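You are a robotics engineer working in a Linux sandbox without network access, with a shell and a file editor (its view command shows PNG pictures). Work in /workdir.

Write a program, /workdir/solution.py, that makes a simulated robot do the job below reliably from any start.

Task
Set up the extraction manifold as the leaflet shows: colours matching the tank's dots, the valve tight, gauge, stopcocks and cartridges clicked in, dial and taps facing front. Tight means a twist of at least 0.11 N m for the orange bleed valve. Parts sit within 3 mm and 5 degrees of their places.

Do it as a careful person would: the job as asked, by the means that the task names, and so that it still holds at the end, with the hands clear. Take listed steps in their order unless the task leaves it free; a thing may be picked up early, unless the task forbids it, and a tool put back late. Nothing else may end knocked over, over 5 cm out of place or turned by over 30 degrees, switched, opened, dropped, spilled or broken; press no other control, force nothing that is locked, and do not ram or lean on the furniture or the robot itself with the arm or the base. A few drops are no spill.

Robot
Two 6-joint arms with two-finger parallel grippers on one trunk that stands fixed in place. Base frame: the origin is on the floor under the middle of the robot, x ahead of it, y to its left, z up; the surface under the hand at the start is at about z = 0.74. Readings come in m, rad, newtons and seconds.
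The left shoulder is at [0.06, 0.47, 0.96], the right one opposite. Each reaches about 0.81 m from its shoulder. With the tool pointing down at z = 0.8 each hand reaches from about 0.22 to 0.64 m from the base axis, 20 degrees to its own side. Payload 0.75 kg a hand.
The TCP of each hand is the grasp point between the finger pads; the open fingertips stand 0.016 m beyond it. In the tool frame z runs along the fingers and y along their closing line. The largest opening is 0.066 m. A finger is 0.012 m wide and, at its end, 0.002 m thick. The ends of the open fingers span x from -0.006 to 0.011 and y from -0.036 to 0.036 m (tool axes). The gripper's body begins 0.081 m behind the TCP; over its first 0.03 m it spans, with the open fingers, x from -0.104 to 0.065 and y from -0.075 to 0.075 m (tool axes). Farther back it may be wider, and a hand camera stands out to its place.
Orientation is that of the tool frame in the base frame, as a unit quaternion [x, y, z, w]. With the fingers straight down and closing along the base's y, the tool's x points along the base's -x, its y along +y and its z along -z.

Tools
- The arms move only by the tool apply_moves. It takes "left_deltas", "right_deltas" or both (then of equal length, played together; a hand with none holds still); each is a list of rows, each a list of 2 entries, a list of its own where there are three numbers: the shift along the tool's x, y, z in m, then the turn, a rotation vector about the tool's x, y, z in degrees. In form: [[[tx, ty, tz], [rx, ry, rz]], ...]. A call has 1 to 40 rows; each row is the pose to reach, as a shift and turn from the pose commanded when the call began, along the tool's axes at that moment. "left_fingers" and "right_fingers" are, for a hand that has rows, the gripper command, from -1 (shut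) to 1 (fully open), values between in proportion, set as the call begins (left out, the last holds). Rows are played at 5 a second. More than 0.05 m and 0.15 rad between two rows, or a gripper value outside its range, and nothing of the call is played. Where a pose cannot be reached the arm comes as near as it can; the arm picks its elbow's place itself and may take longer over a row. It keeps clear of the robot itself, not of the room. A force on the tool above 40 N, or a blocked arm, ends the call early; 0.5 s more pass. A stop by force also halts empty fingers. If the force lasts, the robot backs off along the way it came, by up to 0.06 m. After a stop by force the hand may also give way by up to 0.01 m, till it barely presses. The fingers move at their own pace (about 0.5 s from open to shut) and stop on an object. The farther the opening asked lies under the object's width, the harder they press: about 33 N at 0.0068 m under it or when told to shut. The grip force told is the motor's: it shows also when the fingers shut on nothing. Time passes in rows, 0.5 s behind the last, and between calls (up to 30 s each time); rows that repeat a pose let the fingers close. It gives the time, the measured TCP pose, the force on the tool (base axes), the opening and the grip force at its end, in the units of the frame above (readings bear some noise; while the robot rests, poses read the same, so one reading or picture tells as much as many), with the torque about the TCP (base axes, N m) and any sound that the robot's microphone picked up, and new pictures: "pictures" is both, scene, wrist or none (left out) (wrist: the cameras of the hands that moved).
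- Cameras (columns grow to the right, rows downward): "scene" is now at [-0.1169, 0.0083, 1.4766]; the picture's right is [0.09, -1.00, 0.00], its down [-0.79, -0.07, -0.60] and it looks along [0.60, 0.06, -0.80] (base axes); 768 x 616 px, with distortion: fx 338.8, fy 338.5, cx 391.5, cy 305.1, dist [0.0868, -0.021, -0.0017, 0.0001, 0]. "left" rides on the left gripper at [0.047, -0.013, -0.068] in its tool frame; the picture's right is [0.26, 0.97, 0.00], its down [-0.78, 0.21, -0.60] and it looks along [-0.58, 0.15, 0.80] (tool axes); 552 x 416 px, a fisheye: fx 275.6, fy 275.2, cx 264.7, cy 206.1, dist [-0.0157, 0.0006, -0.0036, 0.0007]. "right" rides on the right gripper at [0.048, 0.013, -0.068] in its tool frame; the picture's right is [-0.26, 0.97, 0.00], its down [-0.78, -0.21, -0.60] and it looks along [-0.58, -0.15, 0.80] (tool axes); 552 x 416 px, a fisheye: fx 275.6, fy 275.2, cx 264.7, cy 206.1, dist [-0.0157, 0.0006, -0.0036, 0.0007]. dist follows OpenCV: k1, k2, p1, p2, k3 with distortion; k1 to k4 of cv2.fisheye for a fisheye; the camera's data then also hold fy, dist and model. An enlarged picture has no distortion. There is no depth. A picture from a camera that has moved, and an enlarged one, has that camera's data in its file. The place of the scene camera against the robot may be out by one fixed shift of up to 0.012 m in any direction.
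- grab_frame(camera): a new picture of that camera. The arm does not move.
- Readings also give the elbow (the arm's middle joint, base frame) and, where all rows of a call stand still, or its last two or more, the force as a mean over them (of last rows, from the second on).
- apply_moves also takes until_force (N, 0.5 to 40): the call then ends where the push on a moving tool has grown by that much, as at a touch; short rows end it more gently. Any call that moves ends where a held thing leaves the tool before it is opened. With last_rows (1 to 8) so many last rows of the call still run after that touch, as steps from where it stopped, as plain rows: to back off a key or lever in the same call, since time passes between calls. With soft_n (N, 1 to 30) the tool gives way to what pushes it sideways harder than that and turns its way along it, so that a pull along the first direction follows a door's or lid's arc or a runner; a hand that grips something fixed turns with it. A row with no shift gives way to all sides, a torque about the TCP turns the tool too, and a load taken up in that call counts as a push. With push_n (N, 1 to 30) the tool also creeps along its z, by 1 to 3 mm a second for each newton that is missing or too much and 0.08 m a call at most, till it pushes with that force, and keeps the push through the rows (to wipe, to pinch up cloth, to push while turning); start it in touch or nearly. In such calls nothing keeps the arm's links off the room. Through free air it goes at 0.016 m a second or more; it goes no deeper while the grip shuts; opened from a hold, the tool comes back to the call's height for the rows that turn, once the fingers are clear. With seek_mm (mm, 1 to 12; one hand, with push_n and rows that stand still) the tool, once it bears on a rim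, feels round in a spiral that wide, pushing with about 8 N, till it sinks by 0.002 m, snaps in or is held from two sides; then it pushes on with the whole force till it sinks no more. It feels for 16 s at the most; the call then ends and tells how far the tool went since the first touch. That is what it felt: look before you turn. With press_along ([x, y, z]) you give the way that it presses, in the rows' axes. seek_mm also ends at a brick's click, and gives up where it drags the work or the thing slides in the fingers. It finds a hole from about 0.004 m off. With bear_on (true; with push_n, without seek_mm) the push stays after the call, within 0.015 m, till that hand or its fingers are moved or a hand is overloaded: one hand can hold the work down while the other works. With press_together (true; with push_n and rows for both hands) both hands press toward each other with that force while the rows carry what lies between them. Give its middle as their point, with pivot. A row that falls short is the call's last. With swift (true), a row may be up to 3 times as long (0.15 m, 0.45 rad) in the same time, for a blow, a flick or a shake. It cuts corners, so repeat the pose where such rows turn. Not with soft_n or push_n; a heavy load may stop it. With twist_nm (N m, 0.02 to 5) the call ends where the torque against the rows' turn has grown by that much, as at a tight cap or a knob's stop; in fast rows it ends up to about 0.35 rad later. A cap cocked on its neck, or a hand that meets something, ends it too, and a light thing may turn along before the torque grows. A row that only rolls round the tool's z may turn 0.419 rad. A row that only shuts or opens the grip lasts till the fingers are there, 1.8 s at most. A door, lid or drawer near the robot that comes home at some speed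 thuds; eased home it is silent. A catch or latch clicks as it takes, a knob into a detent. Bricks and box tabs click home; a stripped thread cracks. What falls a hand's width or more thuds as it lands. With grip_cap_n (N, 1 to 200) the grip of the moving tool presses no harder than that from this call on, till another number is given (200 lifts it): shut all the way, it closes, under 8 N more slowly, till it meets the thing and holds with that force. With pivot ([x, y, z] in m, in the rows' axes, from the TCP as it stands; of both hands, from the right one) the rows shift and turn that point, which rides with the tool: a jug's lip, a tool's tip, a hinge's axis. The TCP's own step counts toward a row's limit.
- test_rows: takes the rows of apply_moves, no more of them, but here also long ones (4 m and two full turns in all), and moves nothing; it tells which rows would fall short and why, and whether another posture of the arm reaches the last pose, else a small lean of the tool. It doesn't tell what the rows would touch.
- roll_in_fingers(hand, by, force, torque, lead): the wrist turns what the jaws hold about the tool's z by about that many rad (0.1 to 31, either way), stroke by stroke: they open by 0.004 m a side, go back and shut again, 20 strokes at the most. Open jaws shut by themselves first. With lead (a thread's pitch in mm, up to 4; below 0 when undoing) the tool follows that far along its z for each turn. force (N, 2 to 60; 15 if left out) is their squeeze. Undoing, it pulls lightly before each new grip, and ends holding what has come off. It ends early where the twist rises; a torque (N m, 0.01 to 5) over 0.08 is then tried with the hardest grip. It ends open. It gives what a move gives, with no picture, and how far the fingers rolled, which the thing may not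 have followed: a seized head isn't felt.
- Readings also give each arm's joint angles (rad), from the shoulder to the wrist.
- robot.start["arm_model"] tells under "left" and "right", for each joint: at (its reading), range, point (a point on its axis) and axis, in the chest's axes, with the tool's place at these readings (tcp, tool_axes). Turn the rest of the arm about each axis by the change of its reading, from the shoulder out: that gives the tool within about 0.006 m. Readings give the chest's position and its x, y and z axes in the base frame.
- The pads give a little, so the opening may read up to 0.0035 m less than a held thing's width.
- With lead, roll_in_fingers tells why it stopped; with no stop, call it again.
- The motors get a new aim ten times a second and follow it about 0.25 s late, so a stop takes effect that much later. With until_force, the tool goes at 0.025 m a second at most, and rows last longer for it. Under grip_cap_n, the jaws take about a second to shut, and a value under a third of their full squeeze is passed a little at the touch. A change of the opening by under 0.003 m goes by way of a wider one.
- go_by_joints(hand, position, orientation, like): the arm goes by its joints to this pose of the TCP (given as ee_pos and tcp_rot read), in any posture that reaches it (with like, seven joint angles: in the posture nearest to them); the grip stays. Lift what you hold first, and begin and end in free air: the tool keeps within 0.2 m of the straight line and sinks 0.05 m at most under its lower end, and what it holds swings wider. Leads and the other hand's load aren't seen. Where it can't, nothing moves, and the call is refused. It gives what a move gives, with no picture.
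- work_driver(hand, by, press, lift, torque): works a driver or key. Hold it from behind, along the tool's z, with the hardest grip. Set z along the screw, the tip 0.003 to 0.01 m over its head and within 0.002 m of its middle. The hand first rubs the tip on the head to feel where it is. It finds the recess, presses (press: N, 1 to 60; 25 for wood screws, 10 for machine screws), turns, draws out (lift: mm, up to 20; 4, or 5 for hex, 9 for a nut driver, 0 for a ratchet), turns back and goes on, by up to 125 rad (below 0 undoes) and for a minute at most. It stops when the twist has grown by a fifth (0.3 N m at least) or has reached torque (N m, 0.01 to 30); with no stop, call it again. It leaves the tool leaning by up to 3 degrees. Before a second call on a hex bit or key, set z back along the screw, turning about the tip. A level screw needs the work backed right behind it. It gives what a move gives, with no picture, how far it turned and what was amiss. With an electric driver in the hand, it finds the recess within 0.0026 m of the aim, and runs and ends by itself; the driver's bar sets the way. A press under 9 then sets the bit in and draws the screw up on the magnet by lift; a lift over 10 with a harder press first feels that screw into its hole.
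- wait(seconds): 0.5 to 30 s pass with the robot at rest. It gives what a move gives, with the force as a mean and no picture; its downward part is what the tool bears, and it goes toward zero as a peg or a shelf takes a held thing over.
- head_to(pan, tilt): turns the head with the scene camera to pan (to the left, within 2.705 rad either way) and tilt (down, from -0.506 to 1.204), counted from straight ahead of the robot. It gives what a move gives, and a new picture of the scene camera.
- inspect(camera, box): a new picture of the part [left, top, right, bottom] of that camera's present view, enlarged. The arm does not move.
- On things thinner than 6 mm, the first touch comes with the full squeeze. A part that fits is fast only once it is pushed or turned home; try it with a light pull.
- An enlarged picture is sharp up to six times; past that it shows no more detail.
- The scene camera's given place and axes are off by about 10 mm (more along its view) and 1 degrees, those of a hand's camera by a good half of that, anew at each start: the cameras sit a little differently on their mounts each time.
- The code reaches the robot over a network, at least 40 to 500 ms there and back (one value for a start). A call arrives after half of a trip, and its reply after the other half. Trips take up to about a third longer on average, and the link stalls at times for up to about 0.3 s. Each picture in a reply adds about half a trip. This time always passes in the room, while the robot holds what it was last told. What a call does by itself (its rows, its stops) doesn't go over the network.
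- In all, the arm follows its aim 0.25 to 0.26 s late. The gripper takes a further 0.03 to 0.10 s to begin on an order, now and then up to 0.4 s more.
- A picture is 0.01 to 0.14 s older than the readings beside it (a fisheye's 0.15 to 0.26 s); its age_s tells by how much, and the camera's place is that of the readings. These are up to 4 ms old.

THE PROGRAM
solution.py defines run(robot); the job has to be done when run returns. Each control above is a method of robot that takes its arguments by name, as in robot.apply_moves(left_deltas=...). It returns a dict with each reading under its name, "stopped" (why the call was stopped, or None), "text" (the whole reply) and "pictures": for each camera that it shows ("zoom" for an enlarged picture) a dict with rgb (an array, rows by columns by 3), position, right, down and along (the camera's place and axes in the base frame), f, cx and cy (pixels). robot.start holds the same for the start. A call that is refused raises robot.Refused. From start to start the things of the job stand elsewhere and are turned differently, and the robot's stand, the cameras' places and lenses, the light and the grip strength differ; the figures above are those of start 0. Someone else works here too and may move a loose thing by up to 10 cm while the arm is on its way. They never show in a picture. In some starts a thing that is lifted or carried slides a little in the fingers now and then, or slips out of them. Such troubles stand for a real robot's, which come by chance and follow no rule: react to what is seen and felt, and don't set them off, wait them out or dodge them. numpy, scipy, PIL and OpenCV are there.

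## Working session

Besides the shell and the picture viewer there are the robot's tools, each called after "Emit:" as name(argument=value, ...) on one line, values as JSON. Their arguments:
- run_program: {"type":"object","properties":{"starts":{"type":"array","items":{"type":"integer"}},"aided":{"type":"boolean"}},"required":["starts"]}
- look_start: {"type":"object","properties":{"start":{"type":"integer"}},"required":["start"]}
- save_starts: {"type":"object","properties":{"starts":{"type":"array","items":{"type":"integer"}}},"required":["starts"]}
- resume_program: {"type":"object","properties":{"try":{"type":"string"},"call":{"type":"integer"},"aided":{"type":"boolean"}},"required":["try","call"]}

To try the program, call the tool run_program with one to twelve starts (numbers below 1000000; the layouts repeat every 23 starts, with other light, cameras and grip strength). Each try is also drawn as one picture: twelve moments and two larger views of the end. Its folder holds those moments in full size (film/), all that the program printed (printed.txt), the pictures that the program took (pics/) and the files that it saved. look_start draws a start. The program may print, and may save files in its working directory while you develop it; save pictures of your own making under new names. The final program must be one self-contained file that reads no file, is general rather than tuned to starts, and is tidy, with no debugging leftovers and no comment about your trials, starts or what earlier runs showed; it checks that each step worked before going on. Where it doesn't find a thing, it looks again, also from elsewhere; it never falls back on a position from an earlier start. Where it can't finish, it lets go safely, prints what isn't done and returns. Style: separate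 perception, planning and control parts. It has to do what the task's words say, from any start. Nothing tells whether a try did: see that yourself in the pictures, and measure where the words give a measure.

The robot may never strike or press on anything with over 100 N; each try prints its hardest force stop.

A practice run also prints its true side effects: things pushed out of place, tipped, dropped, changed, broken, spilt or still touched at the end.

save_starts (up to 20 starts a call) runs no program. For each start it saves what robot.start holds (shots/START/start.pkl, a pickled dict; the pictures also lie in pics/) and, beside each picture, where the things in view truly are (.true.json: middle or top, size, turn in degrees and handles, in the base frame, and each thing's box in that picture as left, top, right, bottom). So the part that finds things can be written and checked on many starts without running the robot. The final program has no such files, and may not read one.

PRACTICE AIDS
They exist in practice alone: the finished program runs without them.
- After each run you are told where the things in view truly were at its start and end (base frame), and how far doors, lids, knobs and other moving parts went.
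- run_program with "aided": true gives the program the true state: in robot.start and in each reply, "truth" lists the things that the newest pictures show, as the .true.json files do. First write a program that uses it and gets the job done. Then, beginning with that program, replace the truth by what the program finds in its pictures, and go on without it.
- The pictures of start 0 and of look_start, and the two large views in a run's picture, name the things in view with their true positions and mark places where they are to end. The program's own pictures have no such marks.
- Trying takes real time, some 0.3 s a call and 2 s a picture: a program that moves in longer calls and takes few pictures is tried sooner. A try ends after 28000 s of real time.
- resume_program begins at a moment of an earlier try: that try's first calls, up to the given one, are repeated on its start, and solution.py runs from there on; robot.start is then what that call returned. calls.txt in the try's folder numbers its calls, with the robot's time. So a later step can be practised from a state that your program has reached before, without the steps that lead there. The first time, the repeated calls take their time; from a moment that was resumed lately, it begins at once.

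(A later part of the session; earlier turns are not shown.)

```bash
cd /workdir && cat dev/src/f_world.py dev/src/f_zfind.py
```

```text
class Thing(Frame):
    """A thing in the room. It is sought by its main paint, in each of its attitudes."""

    def __init__(self, name, shape, paint=None, attitudes=()):
        super().__init__(shape=shape)
        self.name, self.paint, self.attitudes, self.found = name, paint, attitudes, paint is None
        self.bulky = shape.reach > 0.1

    def points(self):
        return apply(self.world, self.shape.hull)

    def middle(self):
        return apply(self.world, self.shape.middle)

    def moved(self, place, shift, turn):
        """The covariance of the thing's pose if it moved by about so many mm and degrees in the axes of a place."""
        A = carry(place, self.world)
        return A @ spread(shift, turn) @ A.T

    def slid(self, shift, turn):
        """The same, if it slid on what it stands on."""
        return self.moved(pose(self.middle()), (shift, shift, 0.1 + 0.02 * shift), (0.05, 0.05, turn))


class Part(Thing):
    """A thing that has a seat. It is fast once it has clicked or is tight, and sure once its attitude is beyond doubt."""

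    def __init__(self, kind, colour=None):
        name = f'{COLOURS[colour]} {kind.name}' if colour else kind.name
        attitudes = [rot_z(yaw) @ rest for rest in kind.rests
                     for yaw in (Kind.HEADINGS[:1] if kind.round and abs(rest[2, 2]) > 0.9 else Kind.HEADINGS) * DEG]
        super().__init__(name, kind.shape(colour), colour or kind.paint, attitudes)
        self.kind, self.colour = kind, colour
        self.seated = self.fast = self.sure = self.popped = False
        self.shunned, self.failures, self.twists, self.lag = [], 0, 0, 0.0

    def slipped(self, amount):
        """The covariance of the held part's pose if it slipped between the fingertips by about so many mm."""
        pinch = self.parent.world @ pose(FINGERTIP - EZ * Kind.DEPTH)
        rolled = self.moved(self.world, 0, (0, 0, 0 if self.kind.round or self.bulky else 4 * amount))
        return self.moved(pinch, amount * np.array([1, 0.4, 1]), amount * np.array([1.5, 3, 1.5])) + rolled


class World:
    """All that is believed of the room, and the looks that improve it."""

    def __init__(self, link):
        start = link.robot.start
        self.belief = Belief()
        self.arms = {side: Arm(side, start, self.belief) for side in SIDES}
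        link.listener = self.read
        self.camera = Frame()
        self.eyes = Eyes(link, {'scene': self.camera, **{side: arm.camera for side, arm in self.arms.items()}})
        self.table = Thing('table', slab_shape((-550, 550), (-900, 900), (-40, 0), TABLE))
        self.table.state = pose((0.55, 0, TABLE_TOP))
        self.stand = Thing('stand', slab_shape((-300, 185), (-700, 700), (700, 840), ROBOT))
        self.back = Thing('leaflet and tub', slab_shape((205, 400), (-480, 330), (0, 300), GLASS), GLASS)
        facing = [rot_z(yaw * DEG) for yaw in range(-40, 41, 10)]
        self.tank = Thing('tank', tank_shape(), WHITE, facing)
        self.tray = Thing('tray', tray_shape(), GREY, facing)
        self.mat = Thing('mat', mat_shape(), GREY, facing)
        self.back.parent = self.tank
        self.parts, self.in_work = {}, None
        for kind in make_kinds().values():
            for colour in COLOURS if kind.name in ('tube', 'stopcock', 'cartridge') else [None]:
                self.parts[kind.name, colour] = Part(kind, colour)

    def things(self, besides=None):
        fixed = [self.table, self.stand, self.back, self.tank, self.tray, self.mat]
        return [thing for thing in fixed + list(self.parts.values()) if thing.found and thing is not besides]

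    def scenery(self):
        return self.things() + [piece for arm in self.arms.values() for piece in arm.body]

    def of_kind(self, name):
        return [part for part in self.parts.values() if part.kind.name == name]

    def load(self, side):
        return next((part for part in self.parts.values() if part.parent is self.arms[side].tool), None)

    def holder(self, part):
        return next((side for side, arm in self.arms.items() if part.parent is arm.tool), None)

    def riders(self, thing):
        return [part for part in self.parts.values() if part is not thing and part.rides_on(thing)]

    def stuck(self, part):
        """Whether a part must stay in its seat: it is fast there, or a cartridge is fast on it."""
        return part.fast or (part.kind.clicks and bool(self.riders(part)))

    def in_holder(self, place):
        holders = apply(self.tray.world, self.tray.shape.base)
        return self.tray.found and np.linalg.norm(holders - place[:3, 3], axis=1).min() < 4 * MM

    def inland(self, points):
        """How far points are from the edge of the table; below zero beyond it."""
        return (self.table.shape.high - np.abs(apply(inv(self.table.world), points)))[..., :2].min(-1)

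    def put(self, thing, place, cov):
        """Forget what was known of the thing's pose, and believe this."""
        thing.state, thing.parent, thing.found = place.copy(), None, True
        self.belief.doubt(thing, cov, keep=0)

    def lose(self, part):
        self.put(part, part.world, spread(100, 60))
        part.found = part.seated = part.sure = False

    def read(self, reply):
        for side, arm in self.arms.items():
            if f'{side}_ee_pos' in reply:
                arm.read(reply)
        for sound in reply['text'].partition('heard: ')[2].partition('\n')[0].split(', '):
            self.hear(sound)

    def mate(self, part):
        """The cartridge that is on a stopcock, or the stopcock that is under a cartridge; else None."""
        mate = self.parts.get(({'stopcock': 'cartridge', 'cartridge': 'stopcock'}.get(part.kind.name), part.colour))
        return mate if mate and norm((mate.world - part.world)[:2, 3]) < 10 * MM else None

    def hear(self, sound):
        """A snap is the part in work clicking in, or its mate. A pop is the nearest part coming loose, likeliest a stopcock."""
        part = self.in_work
        if sound == 'snap' and part:
            (part.fast and self.mate(part) or part).fast = True
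        fast = [other for other in self.parts.values() if other.fast and other.kind.clicks]
        if sound == 'pop' and part and fast:
            loose = min(fast, key=lambda other: norm((other.world - part.world)[:2, 3]) + 20 * MM * other.kind.round)
            self.belief.doubt(loose, spread(0.5, (1, 1, 6)))
            loose.fast, loose.seated, loose.popped = False, False, True

    def blame_mate(self, part):
        """A part does not click, though it is home. If one of the pair has popped, the loose one is its mate."""
        mate = self.mate(part)
        if mate and mate.fast and (part.popped or mate.popped):
            part.fast, mate.fast, mate.seated = True, False, False

    def carrier(self, part):
        """What a part sits on in the end, and its pose there."""
        y, rack = SEATS.get(part.colour, 0), self.parts['rack', None]
        carrier, y, z = {
            'valve': (self.tank, PORT_Y, PORT_TOP - 11),
            'gauge': (self.tank, -PORT_Y, PORT_TOP - 11),
            'rack': (self.tank, 0, TANK_FLOOR),
            'tube': (rack, y * np.sign(rack.world[1, 1]), RACK_FLOOR),
            'lid': (self.tank, 0, RIM - LID_SKIRT),
            'stopcock': (self.parts['lid', None], y, LID_PORT - 5.8),
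            'cartridge': (self.parts.get(('stopcock', part.colour)), 0, STOPCOCK_TOP - 7)}[part.kind.name]
        return carrier, pose((0, y * MM, z * MM))

    def seat(self, part):
        carrier, local = self.carrier(part)
        return carrier.world @ local

    def misfit(self, part):
        """How far a part is off its seat: sideways, upward, in tilt and in turn."""
        D = inv(self.seat(part)) @ part.world
        turn = 0.0 if part.kind.round else min(wrap(math.atan2(D[1, 0], D[0, 0]) - part.kind.yaws), key=abs)
        return norm(apply(D, EZ * part.kind.depth / 2)[:2]), D[2, 3], angle_between(D[:3, 2], EZ), turn

    def as_seated(self, part, turn=0.0):
        """The part's pose in its seat if it faces as it does now, or is turned by so much."""
        D = inv(self.seat(part)) @ part.world
        return self.seat(part) @ pose(rotation=rot_z(math.atan2(D[1, 0], D[0, 0]) + turn))

    def accept(self, part):
        """The part is seated: it is where its seat lets it be, and rides on its carrier from now on."""
        carrier, wanted = self.carrier(part)[0], self.as_seated(part)
        play = {'rack': (3, 0.1), 'tube': (1, 1.5), 'lid': (0.8, 0.1)}.get(part.kind.name, (0.3, 0.7))
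        self.belief.doubt(part, np.diag(step_between(part.world, wanted) / 2) ** 2)
        self.belief.observe(part, carrier, part.world, wanted, spread((play[0], play[0], 0.4), (play[1], play[1], 30)))
        self.belief.attach(part, carrier)
        part.seated = True

    def study(self, targets, cameras, aim=None, cases=({},), besides=(), least=0.4):
        """Look at the targets, and at some things besides, and correct what is believed. False where they are not seen.

        Each case tells, as a covariance for each, how things may have moved unseen. The first cases are the likelier.
        """
        belief, sightings = self.belief, []
        aim = np.vstack([thing.points() for thing in targets]) if aim is None else aim
        for name in cameras:
            unsure = belief.between(targets[0], self.eyes.cameras[name], pose(aim.mean(0)))
            first, last = (math.sqrt((unsure + case.get(targets[0], 0)).diagonal()[:3].max()) for case in (cases[0], cases[-1]))
            view = self.eyes.zoom(name, aim, max(8 * MM + 2 * first, last))
            if view:
                sightings.append((view, [*targets, *besides, *(self.arms[name].fingers if name in self.arms else [])]))
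        known, best = belief.cov, (least, None, None)
        for k, case in enumerate(cases):
            belief.cov = known.copy()
            for thing, cov in case.items():
                belief.doubt(thing, cov)
            fit = Fit(belief, sightings, self.scenery()).hunt().run()
            first, *rest = (fit.support(thing) for thing in targets)
            worth = min([first[0]] + [1.5 * share for share, count in rest if count >= 12])
            worth -= 0.05 * k + 0.1 * max(fit.surprise() - 6, 0)
            fit.undo()
            if worth > best[0]:
                best = worth, fit, belief.cov
            if best[0] > 0.7:
                break
        belief.cov = best[2] if best[1] else known
        if best[1] is None:
            return False
        best[1].keep()
        if isinstance(targets[0], Part) and len(targets[0].kind.mistakes):
            self.turn_to_match(targets[0], best[1])
        return True

    def turn_to_match(self, part, fit):
        """An outline says little about the way a dial or a tap faces. Turn the part if its paints and edges show another."""
        turns, gains = np.r_[np.array([-15, 0, 15]) * DEG, part.kind.mistakes], 0
        for view, _ in fit.sightings:
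            size = part.shape.reach * view.f / norm(part.middle() - view.camera.world[:3, 3])
            chart = Chart(view, [thing for thing in self.scenery() if thing is not part], max(size / 25, 1.5))
            rates = [chart.rate(part, part.world @ pose(rotation=rot_z(turn)))[0] for turn in turns]
            gains = gains + np.array(rates) / chart.span(part.shape.reach, part.middle()) ** 2
        if gains.max() < gains[:3].max() + 0.12:
            return
        state, known = part.state, self.belief.cov.copy()
        self.belief.doubt(part, spread(3, (4, 4, 10)), keep=0)
        part.nudge(np.r_[0, 0, 0, EZ * turns[gains.argmax()]])
        turned = Fit(self.belief, fit.sightings, self.scenery()).hunt().run()
        if turned.support(part)[0] > fit.support(part)[0] - 0.02:
            turned.keep()
        else:
            turned.undo()
            part.state, self.belief.cov = state, known

    def study_fingers(self, side):
        """Learn how the hand's camera sits from where it sees the fingers."""
        arm = self.arms[side]
        aim = np.vstack([apply(finger.world, finger.shape.corners[0]) for finger in arm.fingers])
        fit = Fit(self.belief, [(self.eyes.zoom(side, aim, 12 * MM), arm.fingers)], arm.fingers).hunt(3000).run((20, 14, 9, 5, 4))
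        fit.keep() if min(fit.support(finger)[0] for finger in arm.fingers) > 0.6 else fit.undo()


class Finder:
    """Looks for things whose places are not known."""

    FIELD = np.array([(x, y, TABLE_TOP + z) for x in (0.22, 0.78) for y in (-0.75, 0.75) for z in (0, 0.1)])

    def __init__(self, world):
        self.world = world

    def allowed(self, points):
        """Where a thing may be: over the table, and short of the leaflet and the tub."""
        inside = (self.world.inland(points) > 10 * MM) & (points[..., 0] < 0.85)
        if self.world.tank.found:
            own = apply(inv(self.world.tank.world), points)[..., :2]
            inside &= ~((own > self.world.back.shape.low[:2]) & (own[..., 1:] < self.world.back.shape.high[1])).all(-1)
        return inside

    def floor(self, thing, points):
        """The height of what the thing would rest on at each point."""
        world, heights = self.world, np.full(len(points), TABLE_TOP)
        if thing in (world.tank, world.tray, world.mat):
            return heights + (BOARD + thing.shape.low[2]) * (thing is not world.tank)
        for other in world.things(thing):
            if other in (world.tray, world.mat) or (other.bulky and other.attitudes and not thing.bulky):
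                heights = np.maximum(heights, other.world[2, 3] + other.shape.deck(apply(inv(other.world), points)))
        return heights

    def settle(self, thing, place, eye):
        """The place, moved along the line of sight until the thing rests."""
        middle, lowest = apply(place, thing.shape.middle), apply(place, thing.shape.hull)[:, 2].min()
        levels = TABLE_TOP + np.arange(0.14, -0.001, -0.002)
        shifts = np.outer((levels - lowest) / (middle - eye)[2], middle - eye)
        feet = apply(place, thing.shape.hull[:8]) if thing.bulky else middle[None]
        floors = self.floor(thing, (shifts[:, None] + feet).reshape(-1, 3)).reshape(len(levels), -1).mean(1)
        level = floors[np.argmax(np.abs(floors - levels) < 1.01 * MM)] if not thing.bulky else floors[-3]
        return shifted(place, (middle - eye) * (level - lowest) / (middle - eye)[2])

    def merit(self, gain, share, place):
        """The worth of a guess by what it explains. A part likelier stands than lies, and likeliest in a holder."""
        odds = 1.0 if place[2, 2] < 0.9 else 1.4 if self.world.in_holder(place) else 1.1
        return gain * abs(share) * odds

    def guesses(self, chart, thing, pixel, slide, every):
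        """The thing's likeliest places round a pixel, the best first, each after how much it explains."""
        heart, eye, found = thing.shape.heart(thing.paint), chart.view.camera.world[:3, 3], []
        for R in thing.attitudes[::every]:
            height = TABLE_TOP + BOARD + R[2] @ heart - (thing.shape.hull @ R[2]).min()
            place = pose(chart.view.at_height(pixel, height) - R @ heart, R)
            found.append(chart.rate(thing, place, slide * thing.shape.reach))
        places = [place for _, _, place in sorted(found, key=lambda guess: -self.merit(*guess))]
        rests = [round(place[2, 2], 1) for place in places]
        places = [place for k, place in enumerate(places) if k < 12 // every or rests[k] not in rests[:k]]
        step = 1.9 / chart.span(1, places[0][:3, 3])
        found = [chart.rate(thing, self.settle(thing, place, eye), step) for place in places]
        return sorted(found, key=lambda guess: -self.merit(*guess))

    def suppose(self, thing, place, camera):
        """Believe that the thing rests about here, as the camera saw it."""
        world = self.world
        world.put(thing, place, spread(1000, 60))
        middle = thing.middle()
        ray = pose(middle, frame_along(middle - camera.world[:3, 3]))
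        across = 5 if thing.bulky else 1.5
        world.belief.observe(thing, camera, ray, ray, spread((across, across, 1000), 60))
        if not isinstance(thing, Part):
            doubt = spread((1000, 1000, 0.3), (0.1, 0.1, 4))
        elif thing.bulky:
            doubt = spread((1000, 1000, 4), (4, 4, 5))
        elif abs(place[2, 2]) > 0.9:
            doubt = spread((1000, 1000, 1), (1.5, 1.5, 10))
        else:
            doubt = spread((1000, 1000, 2), (12, 5, 8))
        level = pose(middle, frame_along(EZ, place[:3, 2]))
        world.belief.observe(thing, None, level, level, doubt)

    def fit(self, thing, view, place):
        self.suppose(thing, place, view.camera)
        return Fit(self.world.belief, [(view, [thing])], self.world.scenery()).hunt(500).run()

    def trial(self, thing, view, point, last=None):
        """Fit the likeliest places round a point of a near view. Gives the best after its worth, if it is good enough.

        An attitude like that of the last place is favoured.
        """
        before, others = thing.world, [other for other in self.world.scenery() if other is not thing]
        grain = thing.shape.reach / (40 if thing.bulky else 25) * view.f / norm(point - view.camera.world[:3, 3])
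        chart, tried, best = Chart(view, others, max(grain, 2)), [], (0, None)
        area = chart.span(MM, point) ** 2
        for gain, share, place in self.guesses(chart, thing, view.project(point), 0.2 if thing.bulky else 0.6, 1):
            if len(tried) == 4 or 3 * self.merit(gain / area, share, place) < best[0] or share < 0.03:
                break
            if all(norm(step_between(place, other) / [0.02, 0.02, 0.02, 0.45, 0.45, 0.45]) > 1 for other in tried):
                tried.append(place)
                fit = self.fit(thing, view, place)
                seen, (support, count) = inv(view.camera.world) @ thing.world, fit.support(thing)
                fit.undo()
                gain, share, _ = chart.rate(thing, view.camera.world @ seen)
                alike = last is not None and norm(step_between(last, place)[3:]) < 40 * DEG
                worth = self.merit(gain / area, share, place) * (0.5 + support) * (1.2 if alike else 1)
                if share > 0.1 and support > 0.45 and count >= 12 and share + support > 0.8 and worth > best[0]:
                    best = worth, place
        thing.state, thing.found = before, False
        return best

    def pin(self, thing, view, point):
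        """Believe the best place round a point of a near view, if it is good enough."""
        _, place = self.trial(thing, view, point, thing.world if thing.found else None)
        if place is not None:
            self.fit(thing, view, place).keep()
        return thing.found

    def leads(self, thing, camera, wide):
        """Near views of the places where a wide view suggests the thing, each with the point of its main paint."""
        chart = Chart(wide, self.world.scenery(), 3 if thing.bulky else 1.5)
        every = max(1, len(thing.attitudes) // 24)
        found = [self.guesses(chart, thing, pixel, 0.8, every)[0] for pixel in chart.spots(thing, self.allowed)]
        tried = []
        for _, share, place in sorted(found, key=lambda guess: -guess[0] * guess[1] ** 2):
            heart = apply(place, thing.shape.heart(thing.paint))
            new = all(norm(heart - other) > 0.5 * thing.shape.reach for other in tried)
            if new and len(tried) < 4 and share > 0.05 and self.allowed(heart):
                tried.append(heart)
                view = self.world.eyes.zoom(camera, apply(place, thing.shape.hull), 30 * MM)
                if view:
                    yield view, heart

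    def find(self, things, camera, wide):
        """Look for things that may be taken for one another. All are tried at all leads, and the best matches come first."""
        offers = [(self.trial(thing, view, heart)[0], thing, view, heart)
                  for thing in things for view, heart in self.leads(thing, camera, wide)]
        for worth, thing, view, heart in sorted(offers, key=lambda offer: -offer[0]):
            if worth > 0 and not thing.found:
                self.pin(thing, view, heart)

    def chart_table(self):
        world = self.world
        world.table.state, (x, y) = Chart(world.eyes.zoom('scene', self.FIELD), [], 3).table()
        world.table.shape = slab_shape((-x, x), (-y, y), (-40, 0), TABLE)

    def find_lost(self, camera, area):
        """Look over an area for all that is not found, the larger before the smaller."""
        world = self.world
        groups = [[world.tank], world.of_kind('lid'), world.of_kind('rack'), [world.tray], [world.mat]]
        groups += [[part for part in world.parts.values() if part.paint == paint] for paint in (ORANGE, *COLOURS, GLOSSY)]
        groups = [[thing for thing in group if not thing.found] for group in groups]
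        wide = any(groups) and world.eyes.zoom(camera, area)
        for group in groups if wide else []:
            self.find(group, camera, wide)

    def survey(self):
        """Find things from the scene camera: the tank first, then what is round it."""
        world = self.world
        if not world.tank.found:
            self.find([world.tank], 'scene', world.eyes.zoom('scene', self.FIELD))
            world.back.found = world.tank.found
        if world.tank.found:
            self.find_lost('scene', world.tank.world[:3, 3] + [[-0.22, -0.56, 0], [-0.22, 0.56, 0], [0.25, 0, 0.08]])
        self.chart_table()
        self.find_lost('scene', self.FIELD)

    def review(self):
        """Check from the scene camera that the loose things are where they are believed to be; if not, seek them.

        The parts of its colour are sought anew with a lost one, for they may have been taken for it.
        """
        world = self.world
        for thing in (world.tank, world.tray, world.mat):
            cases = [{thing: thing.slid(shift, shift / 3)} for shift in (0.5, 8, 45)]
            thing.found = thing.found and world.study([thing], ['scene'], cases=cases, besides=world.riders(thing), least=0.35)
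        self.check_lid()
        loose = [part for part in world.parts.values() if part.parent is None and not part.fast]
        for part in loose:
            if part.found and not world.study([part], ['scene'], cases=[{part: part.slid(0.3, 1)}], least=0.35):
                world.lose(part)
        missed = [part.colour for part in loose if part.colour and not part.found]
        for part in loose:
            if part.colour in missed and not part.sure:
                world.lose(part)
        self.survey()

    def check_lid(self):
        """See whether the lid, once seated, is still in the tank."""
        world, lid = self.world, self.world.parts['lid', None]
        cases = [{world.tank: world.tank.slid(3, 1), lid: lid.moved(lid.world, (shift, shift, 2), 1)} for shift in (3, 15)]
        if lid.seated and world.study([lid, world.tank], ['scene'], cases=cases, besides=world.riders(lid)):
            if world.misfit(lid)[0] < 6 * MM:
                world.accept(lid)
            else:
                lid.seated = False

    def try_seat(self, part):
        """Whether a lost part is seen in its seat."""
        world = self.world
        world.put(part, world.seat(part), spread(1000, 60))
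        world.belief.observe(part, world.carrier(part)[0], part.world, part.world, spread((1, 1, 3), (2, 2, 15)))
        if not world.study([part], ['scene'], least=0.55):
            world.lose(part)
        return part.found
```

```bash
cd /workdir && cat dev/src/d_fit.py dev/src/e2_eyes.py
```

```text
# ======================================================================================
# Perception: fitting shapes to pictures
# ======================================================================================


def ramp(value, low, high):
    return np.clip((value - low) / (high - low), 0, 1)


def paint_scores(rgb, slack=1.0):
    """How much each pixel (0 to 1) looks like each paint, which is the last index. With slack, paler and darker ones do too."""
    hsv = cv2.cvtColor(np.ascontiguousarray(rgb, np.float32), cv2.COLOR_RGB2HSV)
    hue, sat, val = hsv[..., 0], hsv[..., 1], hsv[..., 2]
    vivid, bright = sat * slack, val * slack

    def hue_near(middle, sure, possible):
        return ramp(np.abs((hue - middle + 180) % 360 - 180), possible, sure)

    lit = ramp(bright, 0.10, 0.18)
    out = np.empty(hue.shape + PAINTS.shape, np.float32)
    out[..., UNKNOWN] = out[..., HOLE] = out[..., GLASS] = 1
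    out[..., RED] = hue_near(356, 11, 19) * ramp(vivid, 0.3, 0.5) * lit
    out[..., ORANGE] = hue_near(21, 8, 15) * ramp(vivid, 0.35, 0.55) * lit
    out[..., LIT_ORANGE] = hue_near(21, 10, 17) * ramp(vivid, 0.15, 0.3) * lit
    out[..., YELLOW] = hue_near(46, 9, 16) * ramp(vivid, 0.3, 0.5) * lit
    out[..., BRASS] = hue_near(42, 13, 22) * ramp(vivid, 0.3, 0.5) * ramp(bright, 0.06, 0.14)
    out[..., GREEN] = hue_near(135, 20, 33) * ramp(vivid, 0.25, 0.45) * lit
    out[..., BLUE] = hue_near(225, 10, 17) * ramp(sat, 0.25, 0.55) * lit
    out[..., WHITE] = ramp(sat, 0.32, 0.2) * ramp(bright, 0.35, 0.6)
    out[..., BLACK] = out[..., ROBOT] = ramp(val, 0.42, 0.24) * ramp(sat * val, 0.14, 0.07)
    out[..., GLOSSY] = ramp(val, 0.6, 0.4) * ramp(sat * val, 0.14, 0.07)
    out[..., GREY] = ramp(sat, 0.32, 0.2) * ramp(val, 0.68, 0.55) * ramp(bright, 0.08, 0.16)
    pale = np.maximum(hue_near(140, 40, 65) * ramp(sat, 0.4, 0.28), ramp(sat, 0.2, 0.1))
    out[..., MINT] = pale * ramp(bright * slack, 0.35, 0.5)
    out[..., TABLE] = hue_near(209, 14, 25) * ramp(vivid, 0.12, 0.22) * ramp(sat, 0.68, 0.55)
    return out


def spread(shift, turn):
    """A pose's covariance from the deviations of its shift (mm) and its turn (degrees), each one number or three."""
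    return np.diag(np.r_[np.broadcast_to(shift, 3) * MM, np.broadcast_to(turn, 3) * DEG] ** 2)


class Frame:
    """A pose that rides on a parent. A thing is a frame with a shape."""

    def __init__(self, local=None, parent=None, shape=None):
        self.state = np.eye(4) if local is None else local.copy()
        self.parent, self.shape = parent, shape

    @property
    def local(self):
        return self.state

    @property
    def world(self):
        return self.local if self.parent is None else self.parent.world @ self.local

    def line(self):
        """This frame and all that it rides on."""
        return [self] + (self.parent.line() if self.parent else [])

    def rides_on(self, other):
        return other in self.line()

    def nudge(self, step):
        self.state = nudged(self.state, step)

    def gain(self):
        """The frame's shift and turn, in its own axes, for each number of a nudge."""
        return np.eye(6)


class Joints(Frame):
    """The tool's pose by an arm's joint readings. What is unsure here are the readings' offsets."""

    def __init__(self, chain, parent):
        super().__init__(parent=parent)
        self.chain, self.state, self.angles, self._known = chain, np.zeros(6), np.zeros(6), (None, None)

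    @property
    def local(self):
        q = self.angles + self.state
        if not np.array_equal(q, self._known[0]):
            self._known = q, self.chain.forward(q)
        return self._known[1]

    def nudge(self, step):
        self.state = self.state + step

    def gain(self):
        return np.kron(np.eye(2), self.local[:3, :3].T) @ self.chain.jacobian(self.angles + self.state)


class Belief:
    """How unsure the frames are, all together: one covariance with six rows for each."""

    def __init__(self):
        self.frames, self.cov = [], np.zeros((0, 0))

    def rows(self, frames):
        return np.array([6 * self.frames.index(f) + k for f in frames for k in range(6)], int)

    def doubt(self, frame, cov, keep=1.0):
        """Keep this share of what is known of the frame's error, and add a new one."""
        if frame not in self.frames:
            self.frames.append(frame)
            self.cov = np.pad(self.cov, (0, 6))
        rows = self.rows([frame])
        self.cov[rows] *= keep
        self.cov[:, rows] *= keep
        self.cov[np.ix_(rows, rows)] += cov

    def _sway(self, carrier, place):
        """How a place that rides on the carrier moves, in its own axes, with each of the unsure numbers."""
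        out = np.zeros((6, len(self.cov)))
        for frame in carrier.line() if carrier else []:
            if frame in self.frames:
                out[:, self.rows([frame])] = carry(frame.world, place) @ frame.gain()
        return out

    def between(self, frame, other, place):
        """The covariance of a place on the frame as seen from the other frame."""
        sway = self._sway(frame, place) - self._sway(other, place)
        return sway @ self.cov @ sway.T

    def attach(self, frame, parent):
        """Let the frame ride on another parent from now on, without moving it."""
        place = frame.world
        change = np.eye(len(self.cov))
        change[self.rows([frame])] = self._sway(frame, place) - self._sway(parent, place)
        self.cov = change @ self.cov @ change.T
        frame.state, frame.parent = (inv(parent.world) @ place if parent else place), parent

    def learn(self, frames, step, cov):
        """These frames were nudged by the step and are now as sure as cov says; let the others follow."""
        rows = self.rows(frames)
        before = self.cov[np.ix_(rows, rows)]
        gain = np.linalg.solve(before, self.cov[rows]).T
        for frame, follow in zip(self.frames, (gain @ step).reshape(-1, 6)):
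            if frame not in frames:
                frame.nudge(follow)
        self.cov = self.cov - gain @ (before - cov) @ gain.T
        self.cov = (self.cov + self.cov.T) / 2

    def observe(self, frame, other, place, wanted, noise):
        """Learn that a place on the frame lies as wanted, seen from the other frame, within the noise."""
        sway = self._sway(frame, place) - self._sway(other, place)
        gain = self.cov @ sway.T @ np.linalg.inv(sway @ self.cov @ sway.T + noise)
        for each, step in zip(self.frames, (gain @ step_between(place, wanted)).reshape(-1, 6)):
            each.nudge(step)
        self.cov = self.cov - gain @ sway @ self.cov
        self.cov = (self.cov + self.cov.T) / 2


class View:
    """An enlarged picture (these have no distortion) and the frame of the camera that took it."""

    TABLE_COLOUR = np.array([0.44, 0.53, 0.62])

    def __init__(self, picture, camera, balance=1.0):
        rgb = picture['rgb'] / 255
        burnt = ramp(rgb.min(2, keepdims=True), 0.85, 0.98)
        self.image = ((1 - burnt) * rgb * balance + burnt * max(np.max(balance), 0.8)).astype(np.float32)
        self.f, self.centre = picture['f'], np.array([picture['cx'], picture['cy']]) - 0.5
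        self.size = np.array(self.image.shape[1::-1])
        self.camera = camera
        self._blurred, self._scores = {}, {}

    def crop(self, points, margin):
        """Keep only what lies within the margin round the points."""
        pixels = self.project(points)
        pad = 20 + self.f * margin / np.linalg.norm(points - self.camera.world[:3, 3], axis=1).min()
        low = np.clip(pixels.min(0) - pad, 0, self.size - 16).astype(int)
        high = np.clip(pixels.max(0) + pad, low + 16, self.size).astype(int)
        self.image, self.centre, self.size = self.image[low[1]:high[1], low[0]:high[0]].copy(), self.centre - low, high - low
        return self

    def project(self, points):
        p = apply(inv(self.camera.world), points)
        return self.centre + self.f * p[..., :2] / np.maximum(p[..., 2:], 1e-6)

    def rays(self, pixels):
        p = (np.asarray(pixels, float) - self.centre) / self.f
        return unit(np.concatenate([p, np.ones(p.shape[:-1] + (1,))], -1)) @ self.camera.world[:3, :3].T

    def at_height(self, pixels, z):
        eye, rays = self.camera.world[:3, 3], self.rays(pixels)
        return eye + rays * (z - eye[2]) / rays[..., 2:]

    def holds(self, pixels, margin=0):
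        return ((pixels >= margin) & (pixels <= self.size - 1 - margin)).all(-1)

    def colours(self, pixels, blur):
        blur = round(blur * 2) / 2
        if blur not in self._blurred:
            self._blurred[blur] = cv2.GaussianBlur(self.image, (0, 0), max(blur, 0.6))
        if pixels is None:
            return self._blurred[blur]
        return cv2.remap(self._blurred[blur], pixels.astype(np.float32), None, cv2.INTER_LINEAR,
                         borderMode=cv2.BORDER_REPLICATE)

    def balance(self, things):
        """The gain for each channel that gives the table its known colour."""
        pixels = np.mgrid[:self.size[0]:8, :self.size[1]:8].reshape(2, -1).T
        x, y, _ = self.at_height(pixels, TABLE_TOP).T
        pixels = pixels[(self.cast(things, pixels)[1] == TABLE) & (x > 0.3) & (x < 0.8) & (np.abs(y) < 0.5)]
        rgb = self.image[pixels[:, 1], pixels[:, 0]]
        if len(rgb) < 200:
            return np.ones(3)
        blueness = rgb[:, 2] - rgb[:, 0]
        return np.clip(self.TABLE_COLOUR / np.median(rgb[blueness >= np.median(blueness)], axis=0), 0.6, 1.6)

    def paints_within(self, radius):
        """Coarse maps of where each paint is near, followed by maps of where something else is near."""
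        cell = max(1, round(radius / 2))
        fine = max(1, min(cell, 2))
        if fine not in self._scores:
            self._scores[fine] = paint_scores(cv2.resize(self.colours(None, 0.6), None, fx=1 / fine, fy=1 / fine,
                                                         interpolation=cv2.INTER_AREA))
        scores = np.dstack([self._scores[fine], 1 - self._scores[fine]])
        scores = cv2.dilate(scores, np.ones((math.ceil(cell / fine),) * 2, np.uint8))
        scores = cv2.resize(scores, None, fx=fine / cell, fy=fine / cell, interpolation=cv2.INTER_NEAREST_EXACT)
        scores = cv2.GaussianBlur(cv2.dilate(scores, np.ones((3, 3), np.uint8)), (3, 3), 0)
        return cell, np.pad(scores, ((1, 1), (1, 1), (0, 0)), constant_values=0.2)

    def cast(self, things, pixels):
        """Distance, paint and index of the thing that each pixel should show."""
        eye, rays = self.camera.world[:3, 3], self.rays(pixels)
        depth, paint, owner = np.full(len(rays), np.inf), np.full(len(rays), UNKNOWN), np.full(len(rays), -1)
        for k, thing in enumerate(things):
            T = inv(thing.world)
            own_eye, own_rays = apply(T, eye), rays @ T[:3, :3].T
            way = thing.shape.middle - own_eye
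            near = np.flatnonzero(way @ way - np.maximum(own_rays @ way, 0) ** 2 < thing.shape.reach ** 2)
            if len(near):
                t, p = thing.shape.cast(own_eye, own_rays[near])
                front = t < depth[near]
                near = near[front]
                depth[near], paint[near], owner[near] = t[front], p[front], k
        return depth, paint, owner


class Edges:
    """The edge points of some things that a view should show, with the paints at their two sides."""

    SLACK = 1.4

    def __init__(self, view, targets, things, spacing=9):
        self.view, self.targets = view, targets
        C = view.camera.world
        eye = C[:3, 3]
        found = []
        for k, thing in enumerate(targets):
            T = thing.world
            own, along = thing.shape.outline(apply(inv(T), eye), spacing / view.f)
            found.append(np.column_stack([own, apply(T, own), along @ T[:3, :3].T, np.full(len(own), k)]))
        found = np.vstack(found)
        index = np.flatnonzero(((found[:, 3:6] - eye) @ C[:3, 2] > 0.02) & view.holds(view.project(found[:, 3:6]), 4))
        own, points, along, owner = np.hsplit(found[index], [3, 6, 9])
        pixels = view.project(points)
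        normals = unit(view.project(points + along * 1e-5) - pixels)[:, ::-1] * [1, -1]
        distance = np.linalg.norm(points - eye, axis=1)
        gap = np.clip(0.35 * MM * view.f / distance, 1.5, 4)[:, None]
        depth, paint, _ = view.cast(things, np.vstack([pixels, pixels + gap * normals, pixels - gap * normals]))
        depth, paint = depth.reshape(3, -1), paint.reshape(3, -1)
        clear = (depth[0] > distance - 0.4 * MM) & (depth[1:].min(0) > distance - 2 * MM - 6 * gap[:, 0] * distance / view.f)
        keep = clear & (paint[1] != paint[2]) & ~np.isin(paint[1:], VAGUE).all(0)
        self.index, self.own, self.owner = index[keep], own[keep], owner[keep, 0].astype(int)
        self.points, self.pixels, self.normals = points[keep], pixels[keep], normals[keep]
        self.paints, self.scale = paint[1:, keep], view.f / distance[keep]

    def __len__(self):
        return len(self.points)

    def search(self, reach):
        """Look along the normals, so many pixels far, for the three likeliest edges at each point."""
        step = max(0.7, reach / 14)
        side = max(2, round(2.1 / step))
        n = math.ceil(reach / step) + side
        line = self.pixels[:, None] + self.normals[:, None] * (np.arange(-n, n + 1) * step)[None, :, None]
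        across = self.normals[:, None, ::-1] * [1.5, -1.5]
        rgb = sum(self.view.colours(line + s * across, 0.6 * step) for s in (-1, 0, 1)) / 3
        change = np.linalg.norm(rgb[:, 2:] - rgb[:, :-2], axis=2)
        level = rgb[:, 1:-1].max(2)
        self.shaded = (self.paints == ROBOT).any(0) & (level.max(1) < 0.25)
        strict, mild, rows = paint_scores(rgb), paint_scores(rgb, self.SLACK), np.arange(len(self))
        first, second = (np.where(np.isin(own, VAGUE)[:, None], 1 - 0.8 * strict[rows, :, other], mild[rows, :, own])
                         for own, other in (self.paints, self.paints[::-1]))
        before, here, after = (change[:, side - 1 + k:change.shape[1] - side + 1 + k] for k in (-1, 0, 1))
        worth = (ramp(here / (0.15 + level[:, side - 1:level.shape[1] - side + 1]), 0.02, 0.2)
                 * (0.03 + first[:, 2 * side:]) * (0.15 + second[:, :-2 * side])
                 * (here > before) * (here >= after) * self.view.holds(line[:, side:-side], 2))
        worth = worth * np.sqrt(here / (here.max(1, keepdims=True) + 1e-6))
        best = np.argsort(-worth, axis=1)[:, :3]
        before, here, after, self.worth = (np.take_along_axis(v, best, 1) for v in (before, here, after, worth))
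        fine = np.clip(0.5 * (before - after) / np.minimum(before - 2 * here + after, -1e-9), -0.5, 0.5)
        self.offsets = (best - (n - side) + fine) * step

    def likeness(self, places, radius):
        """For each set of places of the points: how many find their two paints within the radius."""
        cell, maps = self.view.paints_within(radius)
        vague = np.isin(self.paints, VAGUE)
        wanted = np.where(vague, self.paints[::-1] + len(PAINTS), self.paints)
        found = 1
        for side, sign in enumerate((1, -1)):
            at = ((places + sign * 0.8 * radius * self.normals + 0.5) / cell + 1).astype(np.int32)
            rows, columns = np.clip(at[..., 1], 0, maps.shape[0] - 1), np.clip(at[..., 0], 0, maps.shape[1] - 1)
            found = found * maps[rows, columns, wanted[side]]
        return found.sum(-1)

    def slopes(self, frames, way=None):
        """How far each point moves along its normal (or another way in the picture) for a step of each frame."""
        C = self.view.camera.world
        p = apply(inv(C), self.points)
        way = self.normals if way is None else np.broadcast_to(way, self.normals.shape)
        pull = np.column_stack([way, -(way * p[:, :2]).sum(1) / p[:, 2]])
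        pull = (pull * self.view.f / p[:, 2:]) @ C[:3, :3].T
        columns = []
        for frame in frames:
            T = frame.world
            sign = np.array([t.rides_on(frame) for t in self.targets], float)[self.owner] - self.view.camera.rides_on(frame)
            own = pull @ T[:3, :3]
            columns.append(sign[:, None] * np.hstack([own, np.cross(apply(inv(T), self.points), own)]) @ frame.gain())
        return np.hstack(columns)


class Fit:
    """Moves the unsure frames until the shapes' edges lie on the edges in the pictures. Ends with keep or undo.

    A sighting is a view and the things to trace in it; any of the things given besides may hide them.
    """

    ALIKE = 5.0

    def __init__(self, belief, sightings, things):
        self.belief, self.sightings, self.things = belief, sightings, things
        carriers = {f for view, targets in sightings for end in [view.camera] + targets for f in end.line()}
        self.frames = [f for f in belief.frames if f in carriers]
        self.before = self.after = [f.state for f in self.frames]
        rows = belief.rows(self.frames)
        self.cov = belief.cov[np.ix_(rows, rows)]
        self.prior = self.info = np.linalg.inv(self.cov)
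        self.step, self.edges = np.zeros(len(rows)), []

    def _trace(self, spacing):
        return [e for e in (Edges(view, targets, self.things, spacing) for view, targets in self.sightings) if len(e) > 3]

    def _nudge(self, step):
        self.step = self.step + step
        for frame, own in zip(self.frames, step.reshape(-1, 6)):
            frame.nudge(own)
        self.after = [f.state for f in self.frames]

    def hunt(self, tries=1000):
        """A rough search through all that the belief allows, for when the edges may be far off."""
        edges = self._trace(14)
        if not edges:
            return self
        root = np.linalg.cholesky(self.cov)
        slopes = [np.stack([e.slopes(self.frames, way) for way in np.eye(2)], 1) @ root for e in edges]
        flat = np.concatenate(slopes).reshape(-1, len(root))
        sizes, ways = np.linalg.eigh(flat.T @ flat / len(flat))
        ways = ways[:, sizes > min(0.25, 0.5 * sizes[-1])]
        slopes = [s @ ways for s in slopes]
        ranges = [math.sqrt(np.median((s ** 2).sum((1, 2)))) for s in slopes]
        rng, best, width = np.random.default_rng(0), np.zeros((1, ways.shape[1])), 1.0
        while width * max(ranges) > 5:
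            draws = best[rng.integers(len(best), size=tries)] + width * rng.normal(size=(tries, best.shape[1]))
            draws = np.vstack([best, draws])
            score = -0.0015 * len(flat) * (draws ** 2).sum(1)
            for e, s, r in zip(edges, slopes, ranges):
                places = e.pixels + (draws @ s.reshape(-1, best.shape[1]).T).reshape(len(draws), -1, 2)
                score = score + e.likeness(places, max(3.0, 0.3 * width * r))
            best = draws[np.argsort(-score)[:12]]
            width, tries = width * 0.55, 400
        self._nudge(root @ ways @ best[0])
        return self

    def run(self, reaches=(14, 9, 5, 4)):
        """One round for each reach: how many pixels an edge may lie from where it is expected."""
        for reach in reaches:
            self.edges = self._trace(9)
            if self.edges:
                self._round(reach)
        return self

    def _round(self, reach):
        for e in self.edges:
            e.search(reach)
        J = np.vstack([e.slopes(self.frames) for e in self.edges])
        offsets, worth, scale = (np.concatenate([getattr(e, n) for e in self.edges]) for n in ('offsets', 'worth', 'scale'))
        noise = np.hypot(max(0.45, reach / 20), 0.1 * MM * scale)
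        step = np.zeros(len(self.step))
        for share in (0.6, 0.4, 0.25, 0.15, 0.1, 0.05, 0, 0):
            width = np.hypot(share * reach, 1.5 * noise)
            near = worth * np.exp(-0.5 * ((offsets - (J @ step)[:, None]) / width[:, None]) ** 2)
            total = near.sum(1)
            weight = total / (total + 0.12) / (self.ALIKE * (noise ** 2 + (0.2 * share * reach) ** 2))
            aim = (near * offsets).sum(1) / (total + 1e-12)
            self.info = self.prior + J.T @ (J * weight[:, None])
            step = np.linalg.solve(self.info, J.T @ (weight * aim) - self.prior @ self.step)
        self._nudge(step)
        for e, t in zip(self.edges, np.split(total, np.cumsum([len(e) for e in self.edges])[:-1])):
            e.matched = t > 0.12

    def support(self, thing):
        """The share of the thing's edge points that were found, and their number. Those in the hand's shade may lack."""
        found = [e.matched[(e.owner == e.targets.index(thing)) & (e.matched | ~e.shaded)]
                 for e in self.edges if thing in e.targets]
        found = np.concatenate(found) if found else np.zeros(0)
        return float(found.sum() / max(len(found), 1)), len(found)

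    def surprise(self):
        """By how many deviations the frames had to move."""
        return math.sqrt(self.step @ self.prior @ self.step)

    def keep(self):
        for frame, state in zip(self.frames, self.after):
            frame.state = state
        self.belief.learn(self.frames, self.step, np.linalg.inv(self.info))

    def undo(self):
        for frame, state in zip(self.frames, self.before):
            frame.state = state


class Eyes:
    """Takes enlarged pictures of places."""

    def __init__(self, link, cameras):
        self.link, self.cameras = link, cameras
        self.lenses = dict(link.robot.start['pictures'])
        self.balances = {name: np.ones(3) for name in cameras}

    def pixels(self, name, points):
        """Where points lie in a camera's whole picture."""
        lens, p = self.lenses[name], apply(inv(self.cameras[name].world), points)
        off = np.maximum(np.hypot(p[:, 0], p[:, 1]), 1e-9)
        angle, k = np.arctan2(off, p[:, 2]), lens['dist']
        if lens['model'] == 'fisheye':
            out = angle * (1 + k[0] * angle ** 2 + k[1] * angle ** 4)
        else:
            out = np.tan(np.minimum(angle, 1.05))
            out = out * (1 + k[0] * out ** 2 + k[1] * out ** 4)
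        return [lens['cx'], lens['cy']] + lens['f'] * p[:, :2] * (out / off)[:, None]

    def zoom(self, name, points, margin=8 * MM):
        """A view that holds the points, or None where they are not in the camera's picture."""
        camera, lens = self.cameras[name], self.lenses[name]
        size = np.array(lens['rgb'].shape[1::-1])
        pixels = self.pixels(name, points)
        pad = lens['f'] * margin / np.linalg.norm(points - camera.world[:3, 3], axis=1).min()
        low, high = np.maximum(pixels.min(0) - pad, 0), np.minimum(pixels.max(0) + pad, size)
        if (high - low < 4).any():
            return None
        half = np.maximum((high - low) / 2, size.min() / 12)
        for picture in (picture for taker, width, picture in self.link.shots if taker == name and width < 2.3 * half.max()):
            view = View(picture, camera, self.balances[name])
            if view.holds(view.project(points), pad * view.f / lens['f']).all():
                return view.crop(points, margin)
        middle = np.clip((low + high) / 2, half, size - half)
        box = [int(v) for v in np.r_[middle - half, middle + half]]
        return View(self.link.picture(name, box), camera, self.balances[name]).crop(points, margin)
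```

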